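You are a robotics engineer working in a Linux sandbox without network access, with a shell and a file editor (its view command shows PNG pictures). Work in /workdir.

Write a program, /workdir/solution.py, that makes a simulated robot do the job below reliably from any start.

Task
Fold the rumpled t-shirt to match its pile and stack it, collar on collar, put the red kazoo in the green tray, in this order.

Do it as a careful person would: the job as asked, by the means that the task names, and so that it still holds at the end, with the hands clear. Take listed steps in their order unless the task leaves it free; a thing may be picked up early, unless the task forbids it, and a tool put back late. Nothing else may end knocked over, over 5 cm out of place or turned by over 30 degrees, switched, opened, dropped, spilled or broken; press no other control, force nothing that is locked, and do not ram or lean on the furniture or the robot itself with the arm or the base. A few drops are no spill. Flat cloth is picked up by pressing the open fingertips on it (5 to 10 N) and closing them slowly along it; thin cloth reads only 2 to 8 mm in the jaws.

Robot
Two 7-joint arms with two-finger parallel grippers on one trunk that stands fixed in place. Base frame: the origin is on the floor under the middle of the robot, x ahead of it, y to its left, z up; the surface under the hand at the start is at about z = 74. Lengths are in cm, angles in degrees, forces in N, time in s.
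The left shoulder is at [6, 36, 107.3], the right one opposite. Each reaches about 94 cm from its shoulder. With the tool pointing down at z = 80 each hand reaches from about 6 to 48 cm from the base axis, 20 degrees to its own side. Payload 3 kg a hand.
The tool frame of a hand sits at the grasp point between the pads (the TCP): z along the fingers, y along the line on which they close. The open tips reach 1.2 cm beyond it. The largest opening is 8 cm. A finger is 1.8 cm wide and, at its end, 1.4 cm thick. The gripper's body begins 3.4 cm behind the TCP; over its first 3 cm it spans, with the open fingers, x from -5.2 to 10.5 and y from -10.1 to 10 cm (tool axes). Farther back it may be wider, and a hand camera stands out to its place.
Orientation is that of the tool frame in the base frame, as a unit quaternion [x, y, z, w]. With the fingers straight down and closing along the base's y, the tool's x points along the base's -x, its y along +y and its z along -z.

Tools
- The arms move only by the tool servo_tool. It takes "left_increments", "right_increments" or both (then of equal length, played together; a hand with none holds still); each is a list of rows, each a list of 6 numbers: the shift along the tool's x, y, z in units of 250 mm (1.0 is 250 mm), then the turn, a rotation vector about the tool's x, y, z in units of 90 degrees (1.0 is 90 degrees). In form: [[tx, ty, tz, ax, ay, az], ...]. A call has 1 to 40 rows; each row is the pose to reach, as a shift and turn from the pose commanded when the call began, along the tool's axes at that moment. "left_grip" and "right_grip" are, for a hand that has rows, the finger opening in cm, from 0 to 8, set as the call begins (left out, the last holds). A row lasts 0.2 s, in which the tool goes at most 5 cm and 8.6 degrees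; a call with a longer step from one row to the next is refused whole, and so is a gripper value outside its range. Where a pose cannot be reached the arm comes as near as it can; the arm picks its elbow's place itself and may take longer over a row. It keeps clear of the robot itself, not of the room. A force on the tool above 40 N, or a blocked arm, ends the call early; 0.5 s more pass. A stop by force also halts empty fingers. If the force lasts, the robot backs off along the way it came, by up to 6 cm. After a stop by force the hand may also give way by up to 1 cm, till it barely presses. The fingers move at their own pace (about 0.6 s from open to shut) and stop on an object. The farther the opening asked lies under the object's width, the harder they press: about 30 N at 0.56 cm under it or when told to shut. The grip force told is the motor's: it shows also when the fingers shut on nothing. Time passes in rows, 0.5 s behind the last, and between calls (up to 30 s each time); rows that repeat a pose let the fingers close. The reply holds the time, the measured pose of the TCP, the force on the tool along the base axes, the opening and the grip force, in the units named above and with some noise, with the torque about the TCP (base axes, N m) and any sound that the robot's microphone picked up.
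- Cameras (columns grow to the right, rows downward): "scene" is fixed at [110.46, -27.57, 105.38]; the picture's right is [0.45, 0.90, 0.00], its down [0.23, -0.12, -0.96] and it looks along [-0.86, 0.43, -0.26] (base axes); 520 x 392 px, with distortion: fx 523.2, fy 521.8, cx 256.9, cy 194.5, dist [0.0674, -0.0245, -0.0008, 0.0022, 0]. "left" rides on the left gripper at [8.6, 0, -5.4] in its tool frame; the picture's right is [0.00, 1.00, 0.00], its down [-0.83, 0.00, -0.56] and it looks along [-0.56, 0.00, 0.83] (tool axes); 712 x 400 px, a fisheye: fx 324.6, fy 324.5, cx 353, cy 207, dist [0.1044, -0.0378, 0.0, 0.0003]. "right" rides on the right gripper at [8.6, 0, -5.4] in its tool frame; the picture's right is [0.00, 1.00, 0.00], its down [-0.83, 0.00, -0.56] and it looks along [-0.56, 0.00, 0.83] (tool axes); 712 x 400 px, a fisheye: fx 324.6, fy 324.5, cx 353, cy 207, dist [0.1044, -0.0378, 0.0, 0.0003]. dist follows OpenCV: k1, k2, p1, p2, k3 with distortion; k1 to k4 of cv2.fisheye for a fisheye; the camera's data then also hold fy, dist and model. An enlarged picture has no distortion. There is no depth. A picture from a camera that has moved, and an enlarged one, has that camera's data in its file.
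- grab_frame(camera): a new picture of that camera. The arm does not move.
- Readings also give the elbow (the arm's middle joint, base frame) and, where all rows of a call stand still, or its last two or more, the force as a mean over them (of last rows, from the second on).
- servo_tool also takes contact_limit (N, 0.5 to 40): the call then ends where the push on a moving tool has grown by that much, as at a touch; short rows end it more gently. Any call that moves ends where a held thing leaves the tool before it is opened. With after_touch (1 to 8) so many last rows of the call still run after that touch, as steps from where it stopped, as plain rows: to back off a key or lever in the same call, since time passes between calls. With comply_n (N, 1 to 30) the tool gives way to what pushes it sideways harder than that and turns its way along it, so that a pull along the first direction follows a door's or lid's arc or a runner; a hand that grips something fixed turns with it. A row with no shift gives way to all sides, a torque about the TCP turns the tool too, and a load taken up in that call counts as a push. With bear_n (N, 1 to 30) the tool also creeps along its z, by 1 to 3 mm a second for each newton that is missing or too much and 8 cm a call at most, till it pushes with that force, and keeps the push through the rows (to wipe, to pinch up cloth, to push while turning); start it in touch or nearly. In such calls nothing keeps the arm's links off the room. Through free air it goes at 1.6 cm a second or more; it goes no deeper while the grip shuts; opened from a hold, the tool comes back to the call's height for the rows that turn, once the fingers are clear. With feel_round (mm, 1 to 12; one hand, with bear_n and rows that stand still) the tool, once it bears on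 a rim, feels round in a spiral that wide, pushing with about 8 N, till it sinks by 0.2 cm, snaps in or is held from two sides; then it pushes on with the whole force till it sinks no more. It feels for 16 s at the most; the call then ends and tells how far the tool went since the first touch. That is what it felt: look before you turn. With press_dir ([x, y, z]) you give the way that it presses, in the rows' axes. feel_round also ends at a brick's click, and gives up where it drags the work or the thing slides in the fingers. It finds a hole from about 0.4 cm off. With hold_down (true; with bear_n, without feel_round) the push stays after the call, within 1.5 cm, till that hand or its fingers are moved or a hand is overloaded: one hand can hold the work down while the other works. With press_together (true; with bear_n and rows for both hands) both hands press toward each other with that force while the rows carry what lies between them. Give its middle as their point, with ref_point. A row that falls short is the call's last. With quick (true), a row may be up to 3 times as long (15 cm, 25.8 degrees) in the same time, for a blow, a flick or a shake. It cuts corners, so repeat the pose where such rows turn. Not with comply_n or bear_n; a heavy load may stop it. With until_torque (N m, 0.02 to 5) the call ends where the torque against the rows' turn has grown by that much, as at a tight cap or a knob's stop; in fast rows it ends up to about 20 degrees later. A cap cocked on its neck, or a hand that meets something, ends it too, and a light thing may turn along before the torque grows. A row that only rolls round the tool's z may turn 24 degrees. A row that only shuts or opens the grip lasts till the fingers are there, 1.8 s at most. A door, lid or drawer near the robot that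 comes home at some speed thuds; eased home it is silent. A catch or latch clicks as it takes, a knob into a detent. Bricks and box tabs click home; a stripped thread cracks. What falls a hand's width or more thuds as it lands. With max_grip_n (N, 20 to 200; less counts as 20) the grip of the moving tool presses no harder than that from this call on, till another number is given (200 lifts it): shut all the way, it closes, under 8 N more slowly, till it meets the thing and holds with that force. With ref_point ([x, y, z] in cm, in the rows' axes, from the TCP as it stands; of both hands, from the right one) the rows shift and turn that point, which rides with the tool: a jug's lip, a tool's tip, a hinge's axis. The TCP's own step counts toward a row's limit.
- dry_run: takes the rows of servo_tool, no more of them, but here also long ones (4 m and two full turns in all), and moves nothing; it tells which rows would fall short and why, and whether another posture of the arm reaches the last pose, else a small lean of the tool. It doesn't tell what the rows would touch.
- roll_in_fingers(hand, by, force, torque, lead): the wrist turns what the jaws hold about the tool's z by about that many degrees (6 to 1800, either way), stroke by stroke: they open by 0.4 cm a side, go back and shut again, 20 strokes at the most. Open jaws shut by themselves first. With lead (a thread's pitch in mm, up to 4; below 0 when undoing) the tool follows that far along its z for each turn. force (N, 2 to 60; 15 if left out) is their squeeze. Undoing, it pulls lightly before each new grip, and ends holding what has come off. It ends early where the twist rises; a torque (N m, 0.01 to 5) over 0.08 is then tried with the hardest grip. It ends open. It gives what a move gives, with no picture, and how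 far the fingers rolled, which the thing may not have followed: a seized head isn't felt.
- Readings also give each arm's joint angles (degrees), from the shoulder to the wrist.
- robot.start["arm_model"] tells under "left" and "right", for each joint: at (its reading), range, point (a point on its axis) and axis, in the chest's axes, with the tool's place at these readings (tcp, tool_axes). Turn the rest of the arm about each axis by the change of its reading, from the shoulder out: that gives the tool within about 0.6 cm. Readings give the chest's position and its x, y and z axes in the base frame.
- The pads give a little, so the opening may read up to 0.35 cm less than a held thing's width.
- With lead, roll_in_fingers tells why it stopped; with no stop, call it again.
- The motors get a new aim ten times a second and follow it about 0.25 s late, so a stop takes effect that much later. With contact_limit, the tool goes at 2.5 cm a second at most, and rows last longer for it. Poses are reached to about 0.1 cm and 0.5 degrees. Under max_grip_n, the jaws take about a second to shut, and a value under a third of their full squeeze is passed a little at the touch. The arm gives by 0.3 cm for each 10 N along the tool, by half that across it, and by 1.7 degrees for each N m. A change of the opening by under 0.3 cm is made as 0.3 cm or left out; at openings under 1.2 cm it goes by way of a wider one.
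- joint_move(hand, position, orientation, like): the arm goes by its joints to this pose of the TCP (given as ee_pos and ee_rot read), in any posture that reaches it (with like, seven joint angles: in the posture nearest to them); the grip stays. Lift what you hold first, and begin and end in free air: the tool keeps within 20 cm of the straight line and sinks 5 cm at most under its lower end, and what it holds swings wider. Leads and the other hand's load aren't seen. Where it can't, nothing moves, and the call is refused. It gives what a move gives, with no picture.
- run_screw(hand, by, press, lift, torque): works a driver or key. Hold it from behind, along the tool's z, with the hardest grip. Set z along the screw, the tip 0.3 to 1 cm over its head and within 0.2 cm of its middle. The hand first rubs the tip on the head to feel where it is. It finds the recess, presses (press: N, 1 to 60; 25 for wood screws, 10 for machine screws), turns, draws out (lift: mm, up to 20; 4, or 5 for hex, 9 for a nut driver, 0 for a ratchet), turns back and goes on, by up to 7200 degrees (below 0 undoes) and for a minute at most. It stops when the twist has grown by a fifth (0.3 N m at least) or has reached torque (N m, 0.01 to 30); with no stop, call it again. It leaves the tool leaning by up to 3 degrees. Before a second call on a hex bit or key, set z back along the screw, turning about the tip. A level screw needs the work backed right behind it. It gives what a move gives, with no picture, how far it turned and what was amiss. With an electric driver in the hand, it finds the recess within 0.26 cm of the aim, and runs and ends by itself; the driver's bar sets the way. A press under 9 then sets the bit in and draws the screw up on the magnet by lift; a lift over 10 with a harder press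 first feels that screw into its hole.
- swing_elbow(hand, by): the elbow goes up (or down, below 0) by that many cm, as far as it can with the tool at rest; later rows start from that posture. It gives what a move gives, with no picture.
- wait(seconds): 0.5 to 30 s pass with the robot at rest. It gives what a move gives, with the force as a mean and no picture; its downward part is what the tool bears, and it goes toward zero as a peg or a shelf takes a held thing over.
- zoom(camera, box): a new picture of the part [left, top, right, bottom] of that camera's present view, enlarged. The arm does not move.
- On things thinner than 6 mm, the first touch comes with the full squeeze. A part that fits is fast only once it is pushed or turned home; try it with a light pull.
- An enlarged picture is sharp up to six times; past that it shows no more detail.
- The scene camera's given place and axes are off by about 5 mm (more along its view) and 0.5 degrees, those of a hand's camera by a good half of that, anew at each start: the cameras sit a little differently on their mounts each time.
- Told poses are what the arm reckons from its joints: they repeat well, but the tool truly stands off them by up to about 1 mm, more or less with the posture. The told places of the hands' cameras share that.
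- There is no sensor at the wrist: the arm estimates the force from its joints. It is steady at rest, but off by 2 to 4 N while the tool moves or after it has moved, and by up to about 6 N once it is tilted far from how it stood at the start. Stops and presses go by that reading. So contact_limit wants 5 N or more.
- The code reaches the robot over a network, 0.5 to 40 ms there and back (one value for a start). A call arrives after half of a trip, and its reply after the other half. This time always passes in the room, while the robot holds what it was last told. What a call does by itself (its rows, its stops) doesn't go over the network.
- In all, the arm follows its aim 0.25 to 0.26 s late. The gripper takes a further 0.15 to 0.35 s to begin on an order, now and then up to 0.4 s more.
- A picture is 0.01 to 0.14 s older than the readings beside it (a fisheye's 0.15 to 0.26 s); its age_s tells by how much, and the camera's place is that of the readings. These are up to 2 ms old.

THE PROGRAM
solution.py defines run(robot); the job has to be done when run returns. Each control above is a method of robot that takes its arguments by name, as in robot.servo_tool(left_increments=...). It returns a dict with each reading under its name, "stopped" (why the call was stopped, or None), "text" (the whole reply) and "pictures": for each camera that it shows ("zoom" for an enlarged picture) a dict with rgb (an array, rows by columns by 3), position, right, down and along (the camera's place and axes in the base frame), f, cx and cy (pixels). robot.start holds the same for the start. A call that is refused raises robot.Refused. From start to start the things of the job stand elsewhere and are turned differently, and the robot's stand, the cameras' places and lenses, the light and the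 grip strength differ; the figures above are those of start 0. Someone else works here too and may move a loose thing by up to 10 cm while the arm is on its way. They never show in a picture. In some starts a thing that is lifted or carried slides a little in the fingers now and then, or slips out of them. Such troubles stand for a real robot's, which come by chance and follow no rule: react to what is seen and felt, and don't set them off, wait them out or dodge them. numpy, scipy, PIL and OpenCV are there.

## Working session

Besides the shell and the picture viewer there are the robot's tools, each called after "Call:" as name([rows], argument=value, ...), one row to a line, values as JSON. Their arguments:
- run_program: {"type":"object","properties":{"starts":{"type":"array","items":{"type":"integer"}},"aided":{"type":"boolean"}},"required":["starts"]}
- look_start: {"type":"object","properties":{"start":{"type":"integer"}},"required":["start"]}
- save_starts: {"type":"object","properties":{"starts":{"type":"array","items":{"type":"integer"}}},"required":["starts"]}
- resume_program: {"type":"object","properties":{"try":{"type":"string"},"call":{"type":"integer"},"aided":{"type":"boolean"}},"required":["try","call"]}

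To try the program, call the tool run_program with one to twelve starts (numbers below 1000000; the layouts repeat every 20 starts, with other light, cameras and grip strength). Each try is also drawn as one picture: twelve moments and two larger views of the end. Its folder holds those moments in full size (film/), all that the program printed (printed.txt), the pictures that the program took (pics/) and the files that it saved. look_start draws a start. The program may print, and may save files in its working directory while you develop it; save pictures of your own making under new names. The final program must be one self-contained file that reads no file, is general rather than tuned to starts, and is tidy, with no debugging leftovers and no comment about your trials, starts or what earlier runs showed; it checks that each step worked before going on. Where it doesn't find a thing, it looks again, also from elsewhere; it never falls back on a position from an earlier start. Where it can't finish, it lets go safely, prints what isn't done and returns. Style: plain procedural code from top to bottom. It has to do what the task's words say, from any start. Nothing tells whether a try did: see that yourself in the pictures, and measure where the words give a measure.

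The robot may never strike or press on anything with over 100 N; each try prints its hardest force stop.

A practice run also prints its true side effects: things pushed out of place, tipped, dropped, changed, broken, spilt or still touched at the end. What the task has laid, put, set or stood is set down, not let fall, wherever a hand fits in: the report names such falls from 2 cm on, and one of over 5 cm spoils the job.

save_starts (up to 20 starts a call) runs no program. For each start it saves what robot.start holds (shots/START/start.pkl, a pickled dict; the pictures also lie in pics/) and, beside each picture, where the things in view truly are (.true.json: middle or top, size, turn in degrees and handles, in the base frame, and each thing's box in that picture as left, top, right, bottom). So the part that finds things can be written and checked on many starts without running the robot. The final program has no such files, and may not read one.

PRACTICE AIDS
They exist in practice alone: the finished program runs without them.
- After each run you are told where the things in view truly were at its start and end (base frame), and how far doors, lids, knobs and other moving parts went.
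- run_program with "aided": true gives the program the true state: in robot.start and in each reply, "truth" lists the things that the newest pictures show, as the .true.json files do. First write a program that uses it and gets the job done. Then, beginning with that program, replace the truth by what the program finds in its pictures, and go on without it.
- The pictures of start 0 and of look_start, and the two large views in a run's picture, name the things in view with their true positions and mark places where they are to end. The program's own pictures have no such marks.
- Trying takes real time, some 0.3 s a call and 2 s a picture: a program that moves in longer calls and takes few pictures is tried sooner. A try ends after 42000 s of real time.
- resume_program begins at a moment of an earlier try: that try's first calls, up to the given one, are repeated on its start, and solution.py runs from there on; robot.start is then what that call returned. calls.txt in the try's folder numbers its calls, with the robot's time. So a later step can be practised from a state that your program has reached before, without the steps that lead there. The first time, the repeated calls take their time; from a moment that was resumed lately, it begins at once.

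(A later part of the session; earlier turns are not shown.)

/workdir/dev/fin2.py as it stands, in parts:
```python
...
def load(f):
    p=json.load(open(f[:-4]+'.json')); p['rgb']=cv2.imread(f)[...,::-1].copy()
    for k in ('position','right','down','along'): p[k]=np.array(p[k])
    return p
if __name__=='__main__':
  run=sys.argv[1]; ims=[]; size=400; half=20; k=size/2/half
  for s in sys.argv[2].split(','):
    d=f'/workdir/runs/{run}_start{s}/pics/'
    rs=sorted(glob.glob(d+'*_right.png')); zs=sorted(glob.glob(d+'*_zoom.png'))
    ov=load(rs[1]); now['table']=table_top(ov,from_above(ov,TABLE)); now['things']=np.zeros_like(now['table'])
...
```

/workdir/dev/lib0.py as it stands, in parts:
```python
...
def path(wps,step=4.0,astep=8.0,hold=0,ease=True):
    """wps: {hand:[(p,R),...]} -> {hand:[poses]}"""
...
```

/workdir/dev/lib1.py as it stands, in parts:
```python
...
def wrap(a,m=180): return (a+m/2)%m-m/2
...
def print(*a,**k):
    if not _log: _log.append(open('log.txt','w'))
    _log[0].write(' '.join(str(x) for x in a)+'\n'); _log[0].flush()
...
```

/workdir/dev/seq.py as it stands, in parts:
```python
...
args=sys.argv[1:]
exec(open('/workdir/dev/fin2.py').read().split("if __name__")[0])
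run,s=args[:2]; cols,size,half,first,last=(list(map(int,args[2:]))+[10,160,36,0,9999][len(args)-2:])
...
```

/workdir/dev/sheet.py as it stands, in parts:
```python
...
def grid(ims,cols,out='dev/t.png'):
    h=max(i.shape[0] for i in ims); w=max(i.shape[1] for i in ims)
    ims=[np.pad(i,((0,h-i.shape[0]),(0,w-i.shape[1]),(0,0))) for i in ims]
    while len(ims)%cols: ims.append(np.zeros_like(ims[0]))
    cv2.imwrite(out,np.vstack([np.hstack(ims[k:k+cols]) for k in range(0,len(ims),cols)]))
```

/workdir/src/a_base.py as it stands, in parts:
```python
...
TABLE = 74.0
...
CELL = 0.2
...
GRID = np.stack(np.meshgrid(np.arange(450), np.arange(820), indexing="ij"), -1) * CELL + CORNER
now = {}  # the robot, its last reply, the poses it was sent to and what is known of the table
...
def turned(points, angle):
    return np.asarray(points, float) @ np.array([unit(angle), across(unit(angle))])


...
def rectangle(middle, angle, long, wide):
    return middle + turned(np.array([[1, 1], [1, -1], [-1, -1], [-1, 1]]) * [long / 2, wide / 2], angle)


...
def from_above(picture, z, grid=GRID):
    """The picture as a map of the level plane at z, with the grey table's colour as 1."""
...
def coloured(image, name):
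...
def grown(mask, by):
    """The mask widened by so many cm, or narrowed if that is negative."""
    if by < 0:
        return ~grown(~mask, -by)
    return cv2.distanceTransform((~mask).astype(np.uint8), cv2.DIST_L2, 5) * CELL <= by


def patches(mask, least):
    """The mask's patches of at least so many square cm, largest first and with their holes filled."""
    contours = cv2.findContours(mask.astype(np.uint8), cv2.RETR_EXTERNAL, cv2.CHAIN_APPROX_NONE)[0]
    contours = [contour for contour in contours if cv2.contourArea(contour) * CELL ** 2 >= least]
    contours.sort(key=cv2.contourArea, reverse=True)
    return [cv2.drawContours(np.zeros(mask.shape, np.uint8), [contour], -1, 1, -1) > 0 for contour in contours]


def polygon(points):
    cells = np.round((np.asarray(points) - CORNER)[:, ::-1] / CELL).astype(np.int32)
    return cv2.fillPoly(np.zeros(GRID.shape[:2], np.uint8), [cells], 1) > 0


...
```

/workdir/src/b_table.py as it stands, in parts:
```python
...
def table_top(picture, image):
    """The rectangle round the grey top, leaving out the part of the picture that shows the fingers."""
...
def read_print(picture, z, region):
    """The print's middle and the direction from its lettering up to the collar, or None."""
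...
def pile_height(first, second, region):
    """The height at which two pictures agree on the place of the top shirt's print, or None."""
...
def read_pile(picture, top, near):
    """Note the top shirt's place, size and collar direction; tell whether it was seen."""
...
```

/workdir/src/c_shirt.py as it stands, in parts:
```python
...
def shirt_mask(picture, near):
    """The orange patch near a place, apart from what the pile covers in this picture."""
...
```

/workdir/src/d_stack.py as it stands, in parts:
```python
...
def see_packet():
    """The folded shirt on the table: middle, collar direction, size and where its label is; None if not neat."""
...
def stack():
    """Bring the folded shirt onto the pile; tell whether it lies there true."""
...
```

View /workdir/dev/t1.png

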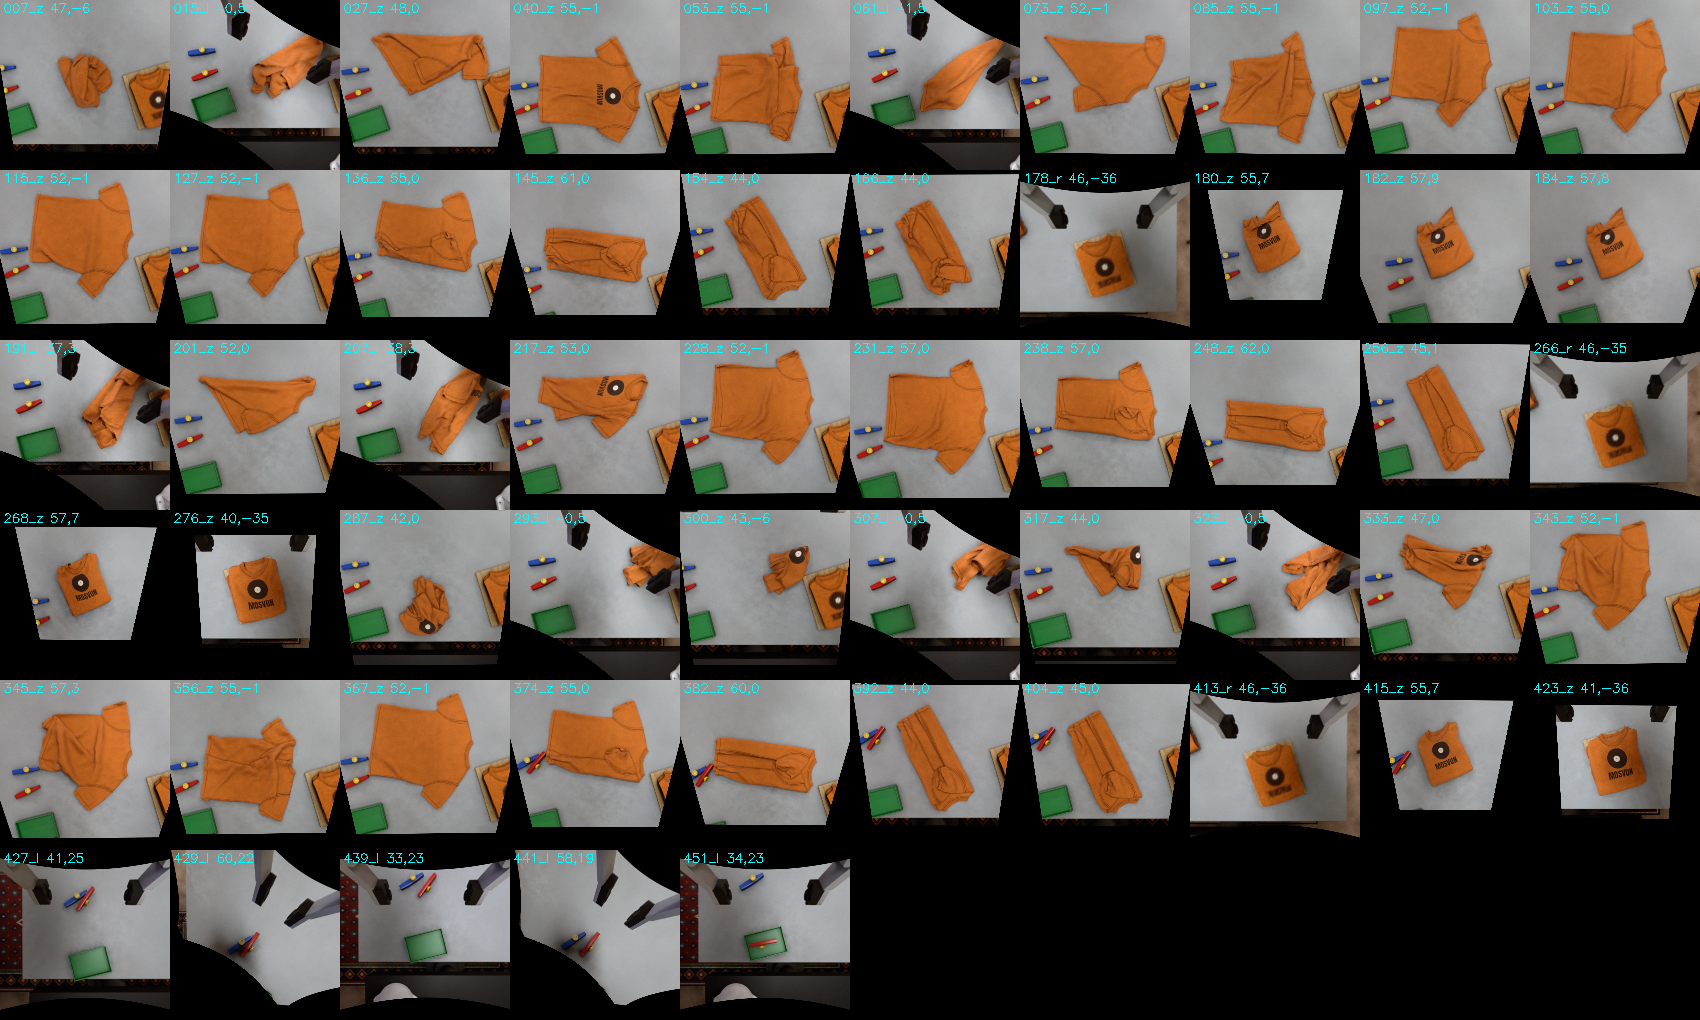

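View /workdir/dev/t.png

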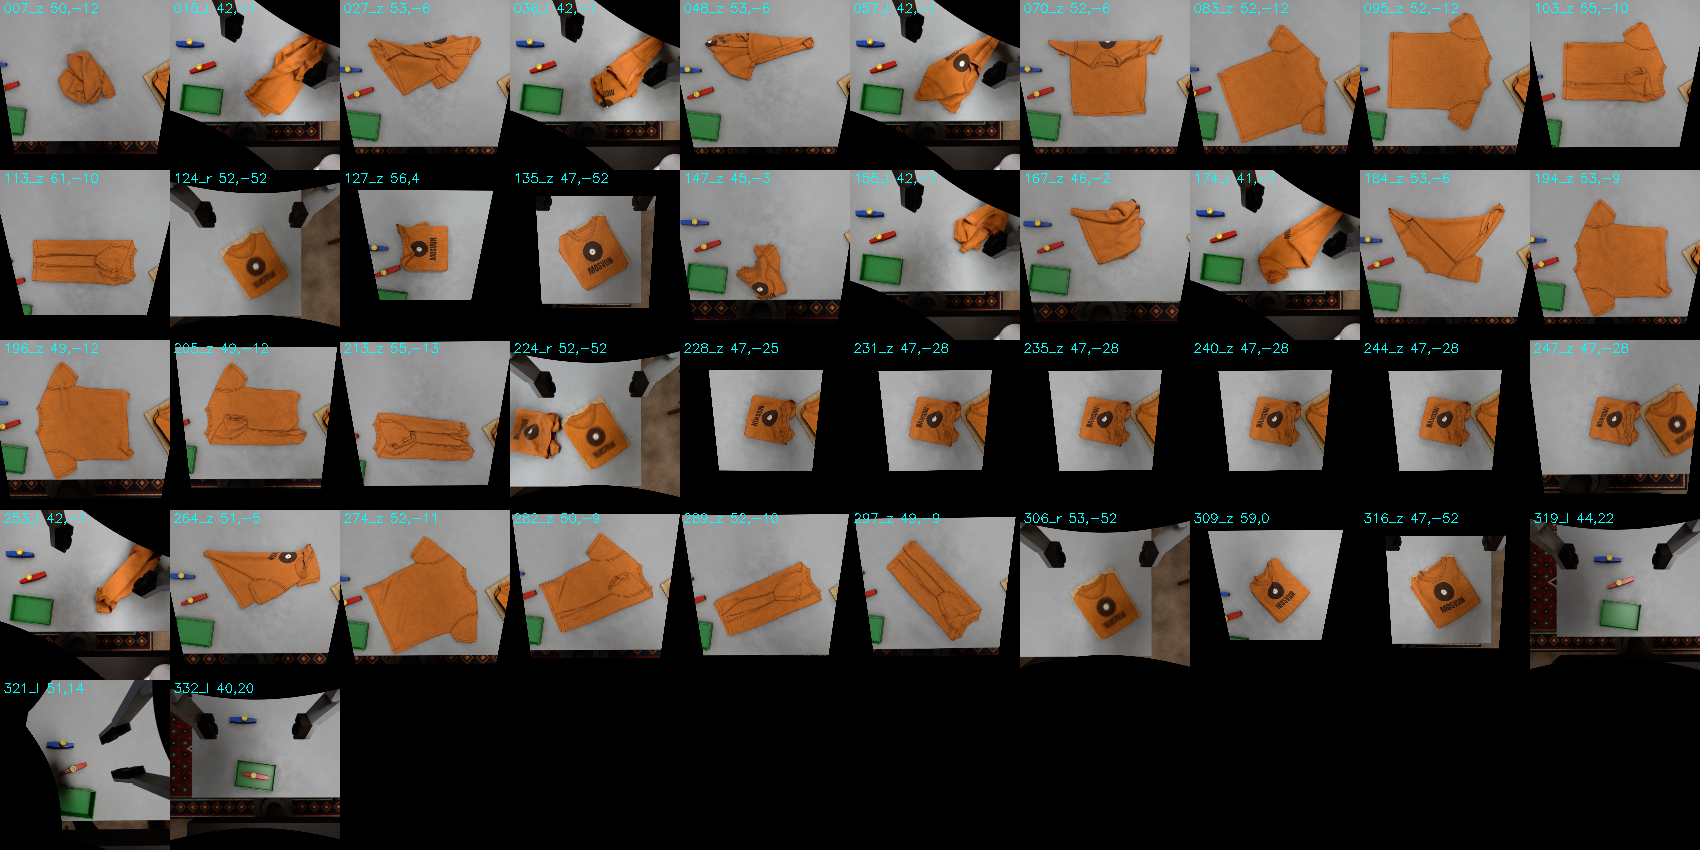

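```bash
cd /workdir; cat > dev/fin3.py <<'EOF'
"""fin3.py run start:pic,...: the packet on the table and on the pile, with the numbers of lies_true"""
import sys
args=sys.argv[1:]
exec(open('/workdir/dev/fin2.py').read().split("if __name__")[0])
run=args[0]; ims=[]; size=340; half=17; k=size/2/half
for sp in args[1].split(','):
    s,n=(sp+':999').split(':')[:2]; n=int(n)
    d=f'/workdir/runs/{run}_start{s}/pics/'
    num=lambda f:int(f.split('/')[-1][:3])
    rs=[f for f in sorted(glob.glob(d+'*_right.png')) if num(f)<=n]; zs=[f for f in sorted(glob.glob(d+'*_zoom.png')) if num(f)<=n]
    ov=load(rs[1]); now['table']=table_top(ov,from_above(ov,TABLE)); now['things']=np.zeros_like(now['table'])
    shirts=sorted(patches(coloured(from_above(ov,TABLE),"orange")&now['table'],150),key=squareness)
    p1=load(rs[2]); top=pile_height(ov,p1,grown(shirts[-1],3)); read_pile(p1,top,GRID[shirts[-1]].mean(0))
    before=load([r for r in rs if r<zs[-1]][-1]); read_pile(before,top,now['pile']['middle']); P=pile=now['pile']
    pk=load(zs[-2]); pic=load(zs[-1])
    def see_shirt(*a): return pk,shirt_mask(pk,pk['position'][:2])
    packet=see_packet()
    loc=half-np.stack(np.meshgrid(*[np.arange(size)/k]*2,indexing='ij'),-1)
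    px=lambda p:np.round((half-np.array(p))[...,::-1]*k).astype(np.int32)
    for p,z,T in ((pk,75.5,packet),(pic,top+1.7,P)):
        im=np.clip(from_above(p,z,T['middle']+turned(loc,T['angle']))[...,::-1]*150,0,255).astype(np.uint8).copy()
        cv2.polylines(im,[px(rectangle(0,0,22.9,18.9))],True,(255,255,0),1)
        cv2.polylines(im,[px(rectangle(0,0,22.9+5,18.9+5))],True,(255,0,255),1)
        cv2.putText(im,sp,(3,14),0,0.5,(255,255,0),1); ims.append(im)
    picture=pic; z=top+2.3
    image = from_above(picture, pile["top"] + 0.5)
    found = patches(coloured(image, "orange") & now["table"], 100)
    label, angle = read_print(picture, z, found[0])
    middle = label - turned(packet["label"], angle)
    corners = turned(rectangle(middle, angle, packet["long"], pile["wide"]) - pile["middle"], -pile["angle"])
    misses = abs(corners - rectangle([0.5, 0], 0, pile["long"] + 0.6, pile["wide"]))
    allowed = (polygon(rectangle(pile["middle"], pile["angle"], pile["long"] + 3, pile["wide"] + 3))
               | polygon(rectangle(middle, angle, packet["long"] + 3, pile["wide"] + 3)))
    disc_top = from_above(picture, z, label + turned([[[2, 1.8], [2.7, 0], [2, -1.8]]], angle))[..., 0]
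    print(sp,'packet %.1f x %.1f'%(packet['long'],packet['wide']),'label',packet['label'].round(1),'off',turned(middle-pile['middle'],-pile['angle']).round(1),'turn %.0f'%wrap(angle-pile['angle']),'miss %.1f out %.1f disc %.2f'%(misses.max(),(found[0] & ~allowed).sum() * CELL ** 2,disc_top.max()/np.median(image[found[0], 0])))
grid(ims,4 if len(ims)<=12 else 6)
EOF
python dev/fin3.py 023 208:124,208:264,208:387,209:276,205:135,200
```

```text
208:124 packet 23.7 x 18.8 label [0.1 0.8] off [ 1.4 -1.4] turn -5 miss 2.6 out 0.0 disc 0.29
208:264 packet 24.0 x 20.2 label [0.2 0.9] off [ 1.7 -0.6] turn 1 miss 1.7 out 4.5 disc 0.37
208:387 packet 23.4 x 19.2 label [-0.1 -0.4] off [ 1.2 -0.8] turn 61 miss 15.9 out 0.0 disc 0.35
209:276 packet 23.3 x 17.3 label [-0.1  0.5] off [ 0.8 -1.4] turn -6 miss 2.7 out 0.0 disc 0.33
205:135 packet 23.7 x 19.8 label [0. 1.] off [ 0.7 -0.3] turn -3 miss 1.1 out 2.3 disc 0.43
200 packet 22.9 x 20.2 label [-0.3  0. ] off [0.8 0.4] turn 1 miss 0.7 out 0.0 disc 0.37
```

View /workdir/dev/t.png

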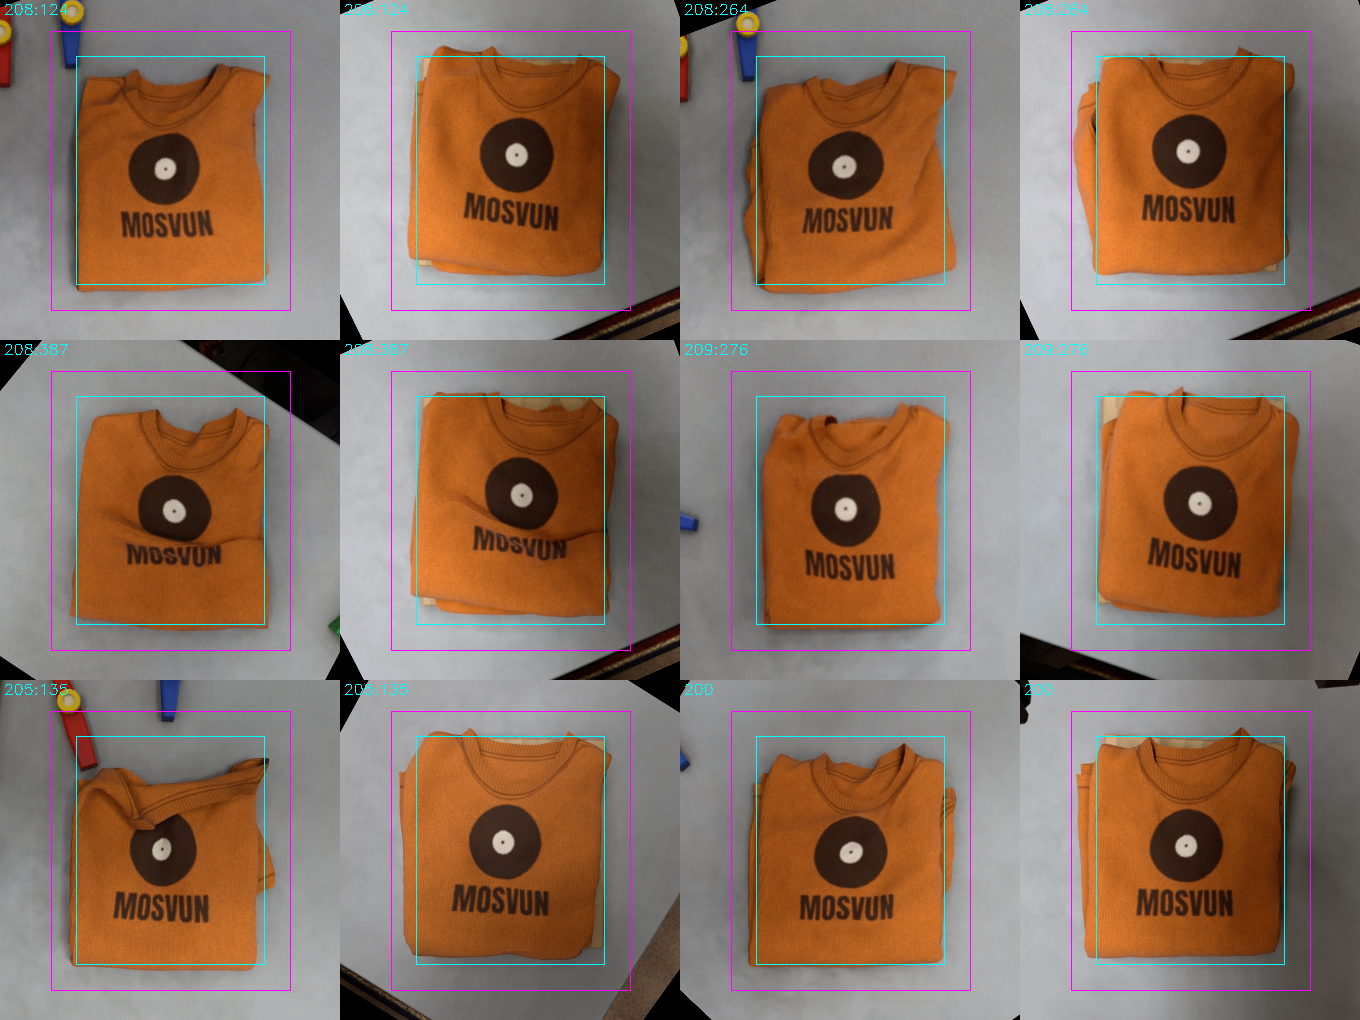

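```bash
cd /workdir; python dev/fin3.py 023 200,201,203,205,206,208,209,211,213,216,217,218; ls runs | cut -d_ -f1 | uniq -c | tr '\n' ' '; cat > dev/jumps.py <<'EOF'
import glob,pickle,numpy as np,os,sys
for d in sorted(glob.glob('/workdir/runs/0*_start*')):
    last={}; out=[]
    fs=sorted(glob.glob(d+'/p*.pkl'))
    for f in fs:
        try: T=pickle.load(open(f,'rb'))[1]
        except Exception: continue
        if not isinstance(T,list): continue
        for t in T:
            if t['name'] in('red kazoo','blue kazoo','green tray') and 'centre' in t:
                v=np.array([*t['centre'][:2],t['yaw']]); n=t['name']
                if n in last:
                    dd=v-last[n]; dd[2]=(dd[2]+180)%360-180
                    if np.hypot(*dd[:2])>1.5 or abs(dd[2])>10: out.append(f"{os.path.basename(f)[:-4][:22]} {n[:5]} {dd.round(0).tolist()}")
                last[n]=v
    out=[o for o in out if not(' red k' in o and 'see_kazoo' in o)]
    if out: print(os.path.basename(d),' | '.join(out))
EOF
python dev/jumps.py
```

```text
200 packet 22.9 x 20.2 label [-0.3  0. ] off [0.8 0.4] turn 1 miss 0.7 out 0.0 disc 0.37
201 packet 22.7 x 19.0 label [-0.4 -0.6] off [ 0.  -0.2] turn 2 miss 0.8 out 0.6 disc 0.35
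203 packet 22.9 x 19.0 label [-0.4  0.1] off [ 0.8 -0.3] turn -7 miss 1.7 out 0.0 disc 0.39
205 packet 22.8 x 17.8 label [-0.4  1.2] off [ 1.  -0.7] turn -0 miss 0.7 out 0.0 disc 0.41
206 packet 22.1 x 18.6 label [-0.8  0.8] off [ 0.7 -0.2] turn -1 miss 0.7 out 0.0 disc 0.38
208 packet 23.7 x 18.6 label [0.1 0.3] off [ 1.3 -0.5] turn -1 miss 1.2 out 0.0 disc 0.32
209 packet 24.4 x 18.3 label [0.4 0.6] off [ 0.7 -1.5] turn -4 miss 2.4 out 0.0 disc 0.33
211 packet 23.6 x 18.7 label [-0.   0.8] off [ 0.8 -0.5] turn 2 miss 1.1 out 0.0 disc 0.40
213 packet 23.2 x 17.9 label [-0.2 -0.2] off [ 1.2 -0.5] turn -2 miss 1.2 out 0.0 disc 0.30
216 packet 24.3 x 19.7 label [0.3 0.7] off [ 1.4 -0.1] turn 2 miss 1.7 out 0.1 disc 0.30
217 packet 21.8 x 19.7 label [-0.9  0.7] off [ 0.7 -0.3] turn 2 miss 0.9 out 0.0 disc 0.36
218 packet 22.2 x 19.0 label [-0.7 -0.3] off [ 2.3 -0.5] turn 1 miss 2.1 out 0.0 disc 0.41
      1 002       1 003       4 004      12 005      12 006      12 007      12 008       1 009       1 010       1 011       1 012       1 013      12 014      12 015      12 017      12 018      10 019      10 020      12 021       6 022      12 023 008_start0 p102_set_kazoo_down red k [0.0, -8.0, 13.0] | p108_look red k [-15.0, 6.0, 0.0]
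008_start1 p075_look red k [1.0, -2.0, 12.0] | p084_set_kazoo_down red k [1.0, -1.0, 32.0] | p090_look red k [-16.0, -0.0, 0.0]
008_start10 p087_set_kazoo_down red k [2.0, -6.0, 3.0] | p093_look red k [-16.0, 4.0, 1.0]
008_start11 p083_set_kazoo_down red k [4.0, -0.0, 23.0] | p089_look red k [-16.0, 2.0, -1.0]
008_start2 p071_set_kazoo_down red k [1.0, -3.0, -64.0] | p083_set_kazoo_down red k [1.0, -1.0, -87.0] | p089_look red k [-16.0, 4.0, 0.0]
008_start3 p093_set_kazoo_down red k [2.0, -4.0, 13.0] | p099_look red k [-16.0, 4.0, 1.0]
008_start4 p088_set_kazoo_down red k [1.0, -15.0, -19.0] | p094_look red k [-15.0, 6.0, 0.0]
008_start5 p078_set_kazoo_down red k [1.0, -7.0, -25.0] | p084_look red k [-14.0, 7.0, -1.0]
008_start6 p055_see_shirt red k [-2.0, -0.0, -12.0] | p085_set_kazoo_down red k [2.0, -6.0, -6.0] | p091_look red k [-14.0, 6.0, -2.0]
008_start7 p087_set_kazoo_down red k [5.0, -8.0, 16.0] | p093_look red k [-16.0, 2.0, 0.0]
008_start8 p050_look red k [3.0, 5.0, 1.0]
015_start0 p092_look red k [-15.0, -3.0, 12.0]
015_start1 p135_look red k [-14.0, -3.0, 48.0]
015_start13 p087_look red k [-11.0, -3.0, 11.0]
015_start16 p104_look red k [-13.0, 4.0, 12.0]
015_start18 p097_look red k [-2.0, -8.0, 0.0] | p126_look red k [-10.0, 8.0, 14.0]
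015_start2 p163_look red k [-14.0, 1.0, 27.0]
015_start6 p144_see_shirt red k [-2.0, 0.0, -27.0] | p185_look red k [-14.0, 1.0, 0.0]
015_start7 p065_look green [-1.0, 3.0, 0.0]
015_start9 p087_look red k [-13.0, -4.0, 0.0]
017_start23 p028_hang_and_spread blue  [-1.0, 0.0, -15.0] | p104_look red k [-14.0, -1.0, 15.0]
017_start24 p169_look red k [3.0, 6.0, 4.0] | p179_look red k [-11.0, -10.0, -15.0]
017_start25 p177_look red k [-14.0, -0.0, -25.0]
017_start28 p087_look red k [5.0, 5.0, 0.0] | p098_look red k [-16.0, -9.0, -10.0]
017_start31 p042_see_shirt red k [-1.0, 0.0, -13.0] | p090_look red k [-11.0, 2.0, 37.0]
017_start34 p064_look blue  [0.0, 2.0, -2.0]
017_start37 p087_look red k [4.0, 6.0, 1.0] | p098_look red k [-17.0, -11.0, -17.0]
017_start39 p113_look red k [-13.0, -5.0, -3.0]
018_start0 p016_look red k [-12.0, -2.0, 20.0]
018_start1 p013_look red k [6.0, -1.0, -21.0] | p024_look red k [-12.0, 2.0, 39.0] | p035_look red k [-8.0, -4.0, 21.0]
018_start10 p016_look red k [-10.0, -2.0, 90.0] | p027_look red k [-4.0, 0.0, -87.0] | p033_look red k [-1.0, -3.0, 90.0] | p039_look red k [-3.0, 4.0, -88.0]
018_start11 p016_look red k [-9.0, 4.0, 5.0]
018_start2 p013_look red k [4.0, -3.0, 16.0] | p024_look red k [-11.0, 4.0, 13.0] | p067_look red k [-9.0, -1.0, -3.0] | p093_look red k [2.0, 0.0, 2.0]
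018_start3 p013_look red k [-2.0, -8.0, -2.0] | p024_look red k [-4.0, 7.0, 15.0] | p066_look red k [-10.0, 0.0, 4.0]
018_start4 p016_look red k [-14.0, -10.0, -10.0]
018_start5 p016_look red k [-2.0, 2.0, -9.0] | p027_look red k [-11.0, -1.0, -17.0]
018_start6 p016_look red k [-10.0, 5.0, 9.0] | p027_look red k [-5.0, -5.0, -36.0]
018_start7 p016_look red k [-12.0, -3.0, 20.0] | p027_look red k [1.0, -4.0, -4.0]
018_start8 p016_look red k [-8.0, 8.0, 13.0] | p027_look red k [-3.0, -11.0, -27.0] | p037_look red k [2.0, -1.0, 0.0] | p045_look red k [2.0, -1.0, 0.0]
018_start9 p016_look red k [-5.0, -1.0, 2.0] | p040_look red k [1.0, -2.0, -1.0] | p075_look red k [-10.0, -1.0, 5.0]
019_start0 p018_look red k [-12.0, -2.0, 9.0]
019_start1 p027_look red k [-7.0, -0.0, 38.0] | p045_look red k [3.0, 1.0, 0.0] | p056_look red k [-11.0, -3.0, 6.0] | p069_look red k [-4.0, 10.0, -18.0] | p078_look red k [-4.0, 1.0, -6.0] | p114_look red k [2.0, 0.0, -2.0] | p125_look red k [6.0, -12.0, 20.0] | p138_look red k [10.0, 3.0, 6.0] | p149_look red k [-11.0, -3.0, -7.0]
019_start10 p015_look red k [6.0, -4.0, -13.0] | p026_look red k [-16.0, 1.0, 98.0] | p036_look red k [-2.0, -0.0, -48.0] | p049_look red k [-2.0, 2.0, -33.0] | p060_look red k [0.0, -3.0, 0.0] | p073_look red k [10.0, 3.0, 16.0] | p084_look red k [-11.0, -2.0, -17.0]
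019_start11 p018_look red k [-10.0, 13.0, 5.0] | p029_look red k [-2.0, -12.0, 15.0] | p042_look red k [10.0, 2.0, 11.0] | p053_look red k [-10.0, -2.0, -8.0] | p066_look red k [8.0, 7.0, 18.0] | p077_look red k [-9.0, -8.0, -17.0]
019_start14 p018_look red k [-4.0, -0.0, -48.0] | p027_look red k [3.0, 0.0, 0.0] | p038_look red k [-11.0, -3.0, 8.0] | p051_look red k [8.0, 2.0, 1.0] | p060_look red k [3.0, 0.0, 0.0] | p071_look red k [-10.0, -2.0, 2.0] | p084_look red k [15.0, 1.0, 11.0] | p095_look red k [-15.0, -2.0, -15.0]
019_start2 p027_look red k [-7.0, 3.0, 28.0] | p036_look red k [7.0, -6.0, 11.0] | p047_look red k [-14.0, 4.0, -10.0] | p047_look green [-6.0, 0.0, -3.0] | p053_look red k [-4.0, -4.0, -6.0] | p075_look red k [0.0, 5.0, 4.0]
019_start3 p018_look red k [-7.0, -0.0, 14.0] | p027_look red k [3.0, 0.0, 0.0] | p038_look red k [-10.0, 0.0, -1.0] | p051_look red k [4.0, -0.0, 89.0] | p062_look red k [-4.0, 1.0, -89.0] | p075_look red k [-0.0, 2.0, -3.0] | p088_look red k [1.0, -3.0, 4.0]
019_start4 p020_look red k [-13.0, -9.0, -35.0] | p033_look red k [0.0, 4.0, 27.0] | p044_look red k [0.0, -5.0, -7.0] | p070_look red k [0.0, 2.0, -2.0] | p083_look red k [9.0, 2.0, -28.0]
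019_start5 p018_look red k [-4.0, 2.0, -23.0] | p029_look red k [-9.0, -1.0, 0.0] | p042_look red k [-0.0, 13.0, 125.0] | p053_look red k [0.0, -12.0, -129.0] | p066_look red k [5.0, -0.0, -1.0] | p077_look red k [-5.0, 0.0, 1.0]
019_start9 p018_look red k [-6.0, -1.0, 2.0] | p027_look red k [2.0, 1.0, 0.0] | p038_look red k [-10.0, -3.0, -2.0] | p051_look red k [2.0, 4.0, -12.0] | p062_look red k [-2.0, -4.0, 9.0] | p075_look red k [3.0, 0.0, 14.0]
020_start1 p018_look red k [-8.0, 0.0, 40.0] | p038_look red k [3.0, 1.0, 0.0] | p052_look red k [-10.0, -4.0, 3.0] | p065_look red k [-2.0, 2.0, -13.0] | p079_look red k [2.0, -3.0, 16.0] | p092_look red k [-3.0, 12.0, -106.0] | p104_look red k [1.0, -8.0, -49.0] | p117_look red k [2.0, -4.0, -29.0] | p131_look red k [-1.0, 2.0, 1.0]
020_start12 p018_look red k [-13.0, 6.0, 105.0] | p028_look red k [0.0, 3.0, 0.0] | p051_look red k [0.0, -13.0, -89.0] | p064_look red k [18.0, 4.0, 25.0] | p078_look red k [-18.0, -3.0, -26.0] | p091_look red k [1.0, -0.0, 16.0]
020_start13 p018_look red k [2.0, -0.0, 6.0] | p032_look red k [-13.0, -3.0, 4.0] | p045_look red k [2.0, 1.0, 23.0] | p059_look red k [-2.0, -0.0, 0.0] | p070_look red k [9.0, 3.0, 17.0] | p085_look red k [-10.0, -4.0, -40.0]
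020_start15 p018_look red k [-10.0, 1.0, -31.0] | p032_look red k [-1.0, -1.0, 0.0] | p043_look red k [17.0, -4.0, 57.0] | p055_look red k [-2.0, -1.0, 0.0] | p069_look red k [-15.0, 5.0, -39.0] | p082_look red k [-1.0, 3.0, 28.0] | p118_look red k [1.0, -2.0, 0.0]
020_start17 p018_look red k [5.0, 5.0, -3.0] | p029_look red k [-10.0, -14.0, -16.0] | p039_look red k [2.0, -1.0, 0.0] | p049_look red k [-3.0, -1.0, -20.0] | p063_look red k [-7.0, 5.0, 23.0] | p076_look red k [-0.0, 0.0, 27.0] | p089_look red k [15.0, -4.0, -21.0] | p103_look red k [-15.0, 4.0, -6.0]
020_start19 p018_look red k [-4.0, -2.0, 14.0] | p028_look red k [1.0, -2.0, -1.0] | p042_look red k [-11.0, -1.0, -18.0] | p055_look red k [3.0, 6.0, 16.0] | p069_look red k [-4.0, -6.0, -11.0] | p082_look red k [0.0, 5.0, -46.0] | p095_look red k [0.0, -6.0, 43.0]
020_start2 p018_look red k [-0.0, 0.0, 14.0] | p032_look red k [-13.0, 0.0, 15.0] | p058_look red k [-1.0, 12.0, 85.0] | p072_look red k [2.0, -11.0, -87.0]
020_start4 p018_look red k [-4.0, -9.0, -6.0] | p032_look red k [-10.0, -0.0, -10.0] | p045_look red k [1.0, -2.0, 8.0] | p076_look red k [10.0, -2.0, -33.0] | p090_look red k [-10.0, 2.0, 24.0]
020_start6 p018_look red k [-12.0, 3.0, -13.0] | p032_look red k [-2.0, -4.0, -15.0] | p045_look red k [-2.0, 12.0, 120.0] | p059_look red k [3.0, -12.0, 63.0] | p072_look red k [0.0, 3.0, 7.0] | p086_look red k [0.0, -3.0, -6.0]
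020_start7 p018_look red k [-12.0, 7.0, 61.0] | p032_look red k [2.0, -14.0, -47.0] | p046_look red k [-2.0, 18.0, -111.0] | p060_look red k [2.0, -17.0, -69.0] | p073_look red k [2.0, 1.0, 14.0]
021_start42 p163_look blue  [2.0, 1.0, 22.0] | p174_look red k [-3.0, 0.0, 9.0] | p185_look red k [3.0, 4.0, 1.0] | p196_look red k [-14.0, -5.0, 20.0]
021_start44 p107_look red k [-13.0, -8.0, -16.0]
021_start46 p160_look red k [-15.0, -0.0, -26.0]
021_start47 p101_look red k [-11.0, -7.0, 13.0]
021_start50 p096_look red k [-13.0, -2.0, 5.0] | p102_look red k [1.0, -3.0, -91.0] | p118_look red k [-1.0, 3.0, -89.0]
021_start52 p096_look red k [-13.0, -3.0, 16.0]
021_start53 p139_look red k [-12.0, -5.0, 7.0]
021_start54 p120_look red k [-9.0, -4.0, -40.0] | p138_look red k [-3.0, 0.0, 0.0]
021_start55 p185_look red k [-12.0, 0.0, -13.0]
021_start59 p089_look red k [-13.0, -5.0, -2.0]
```

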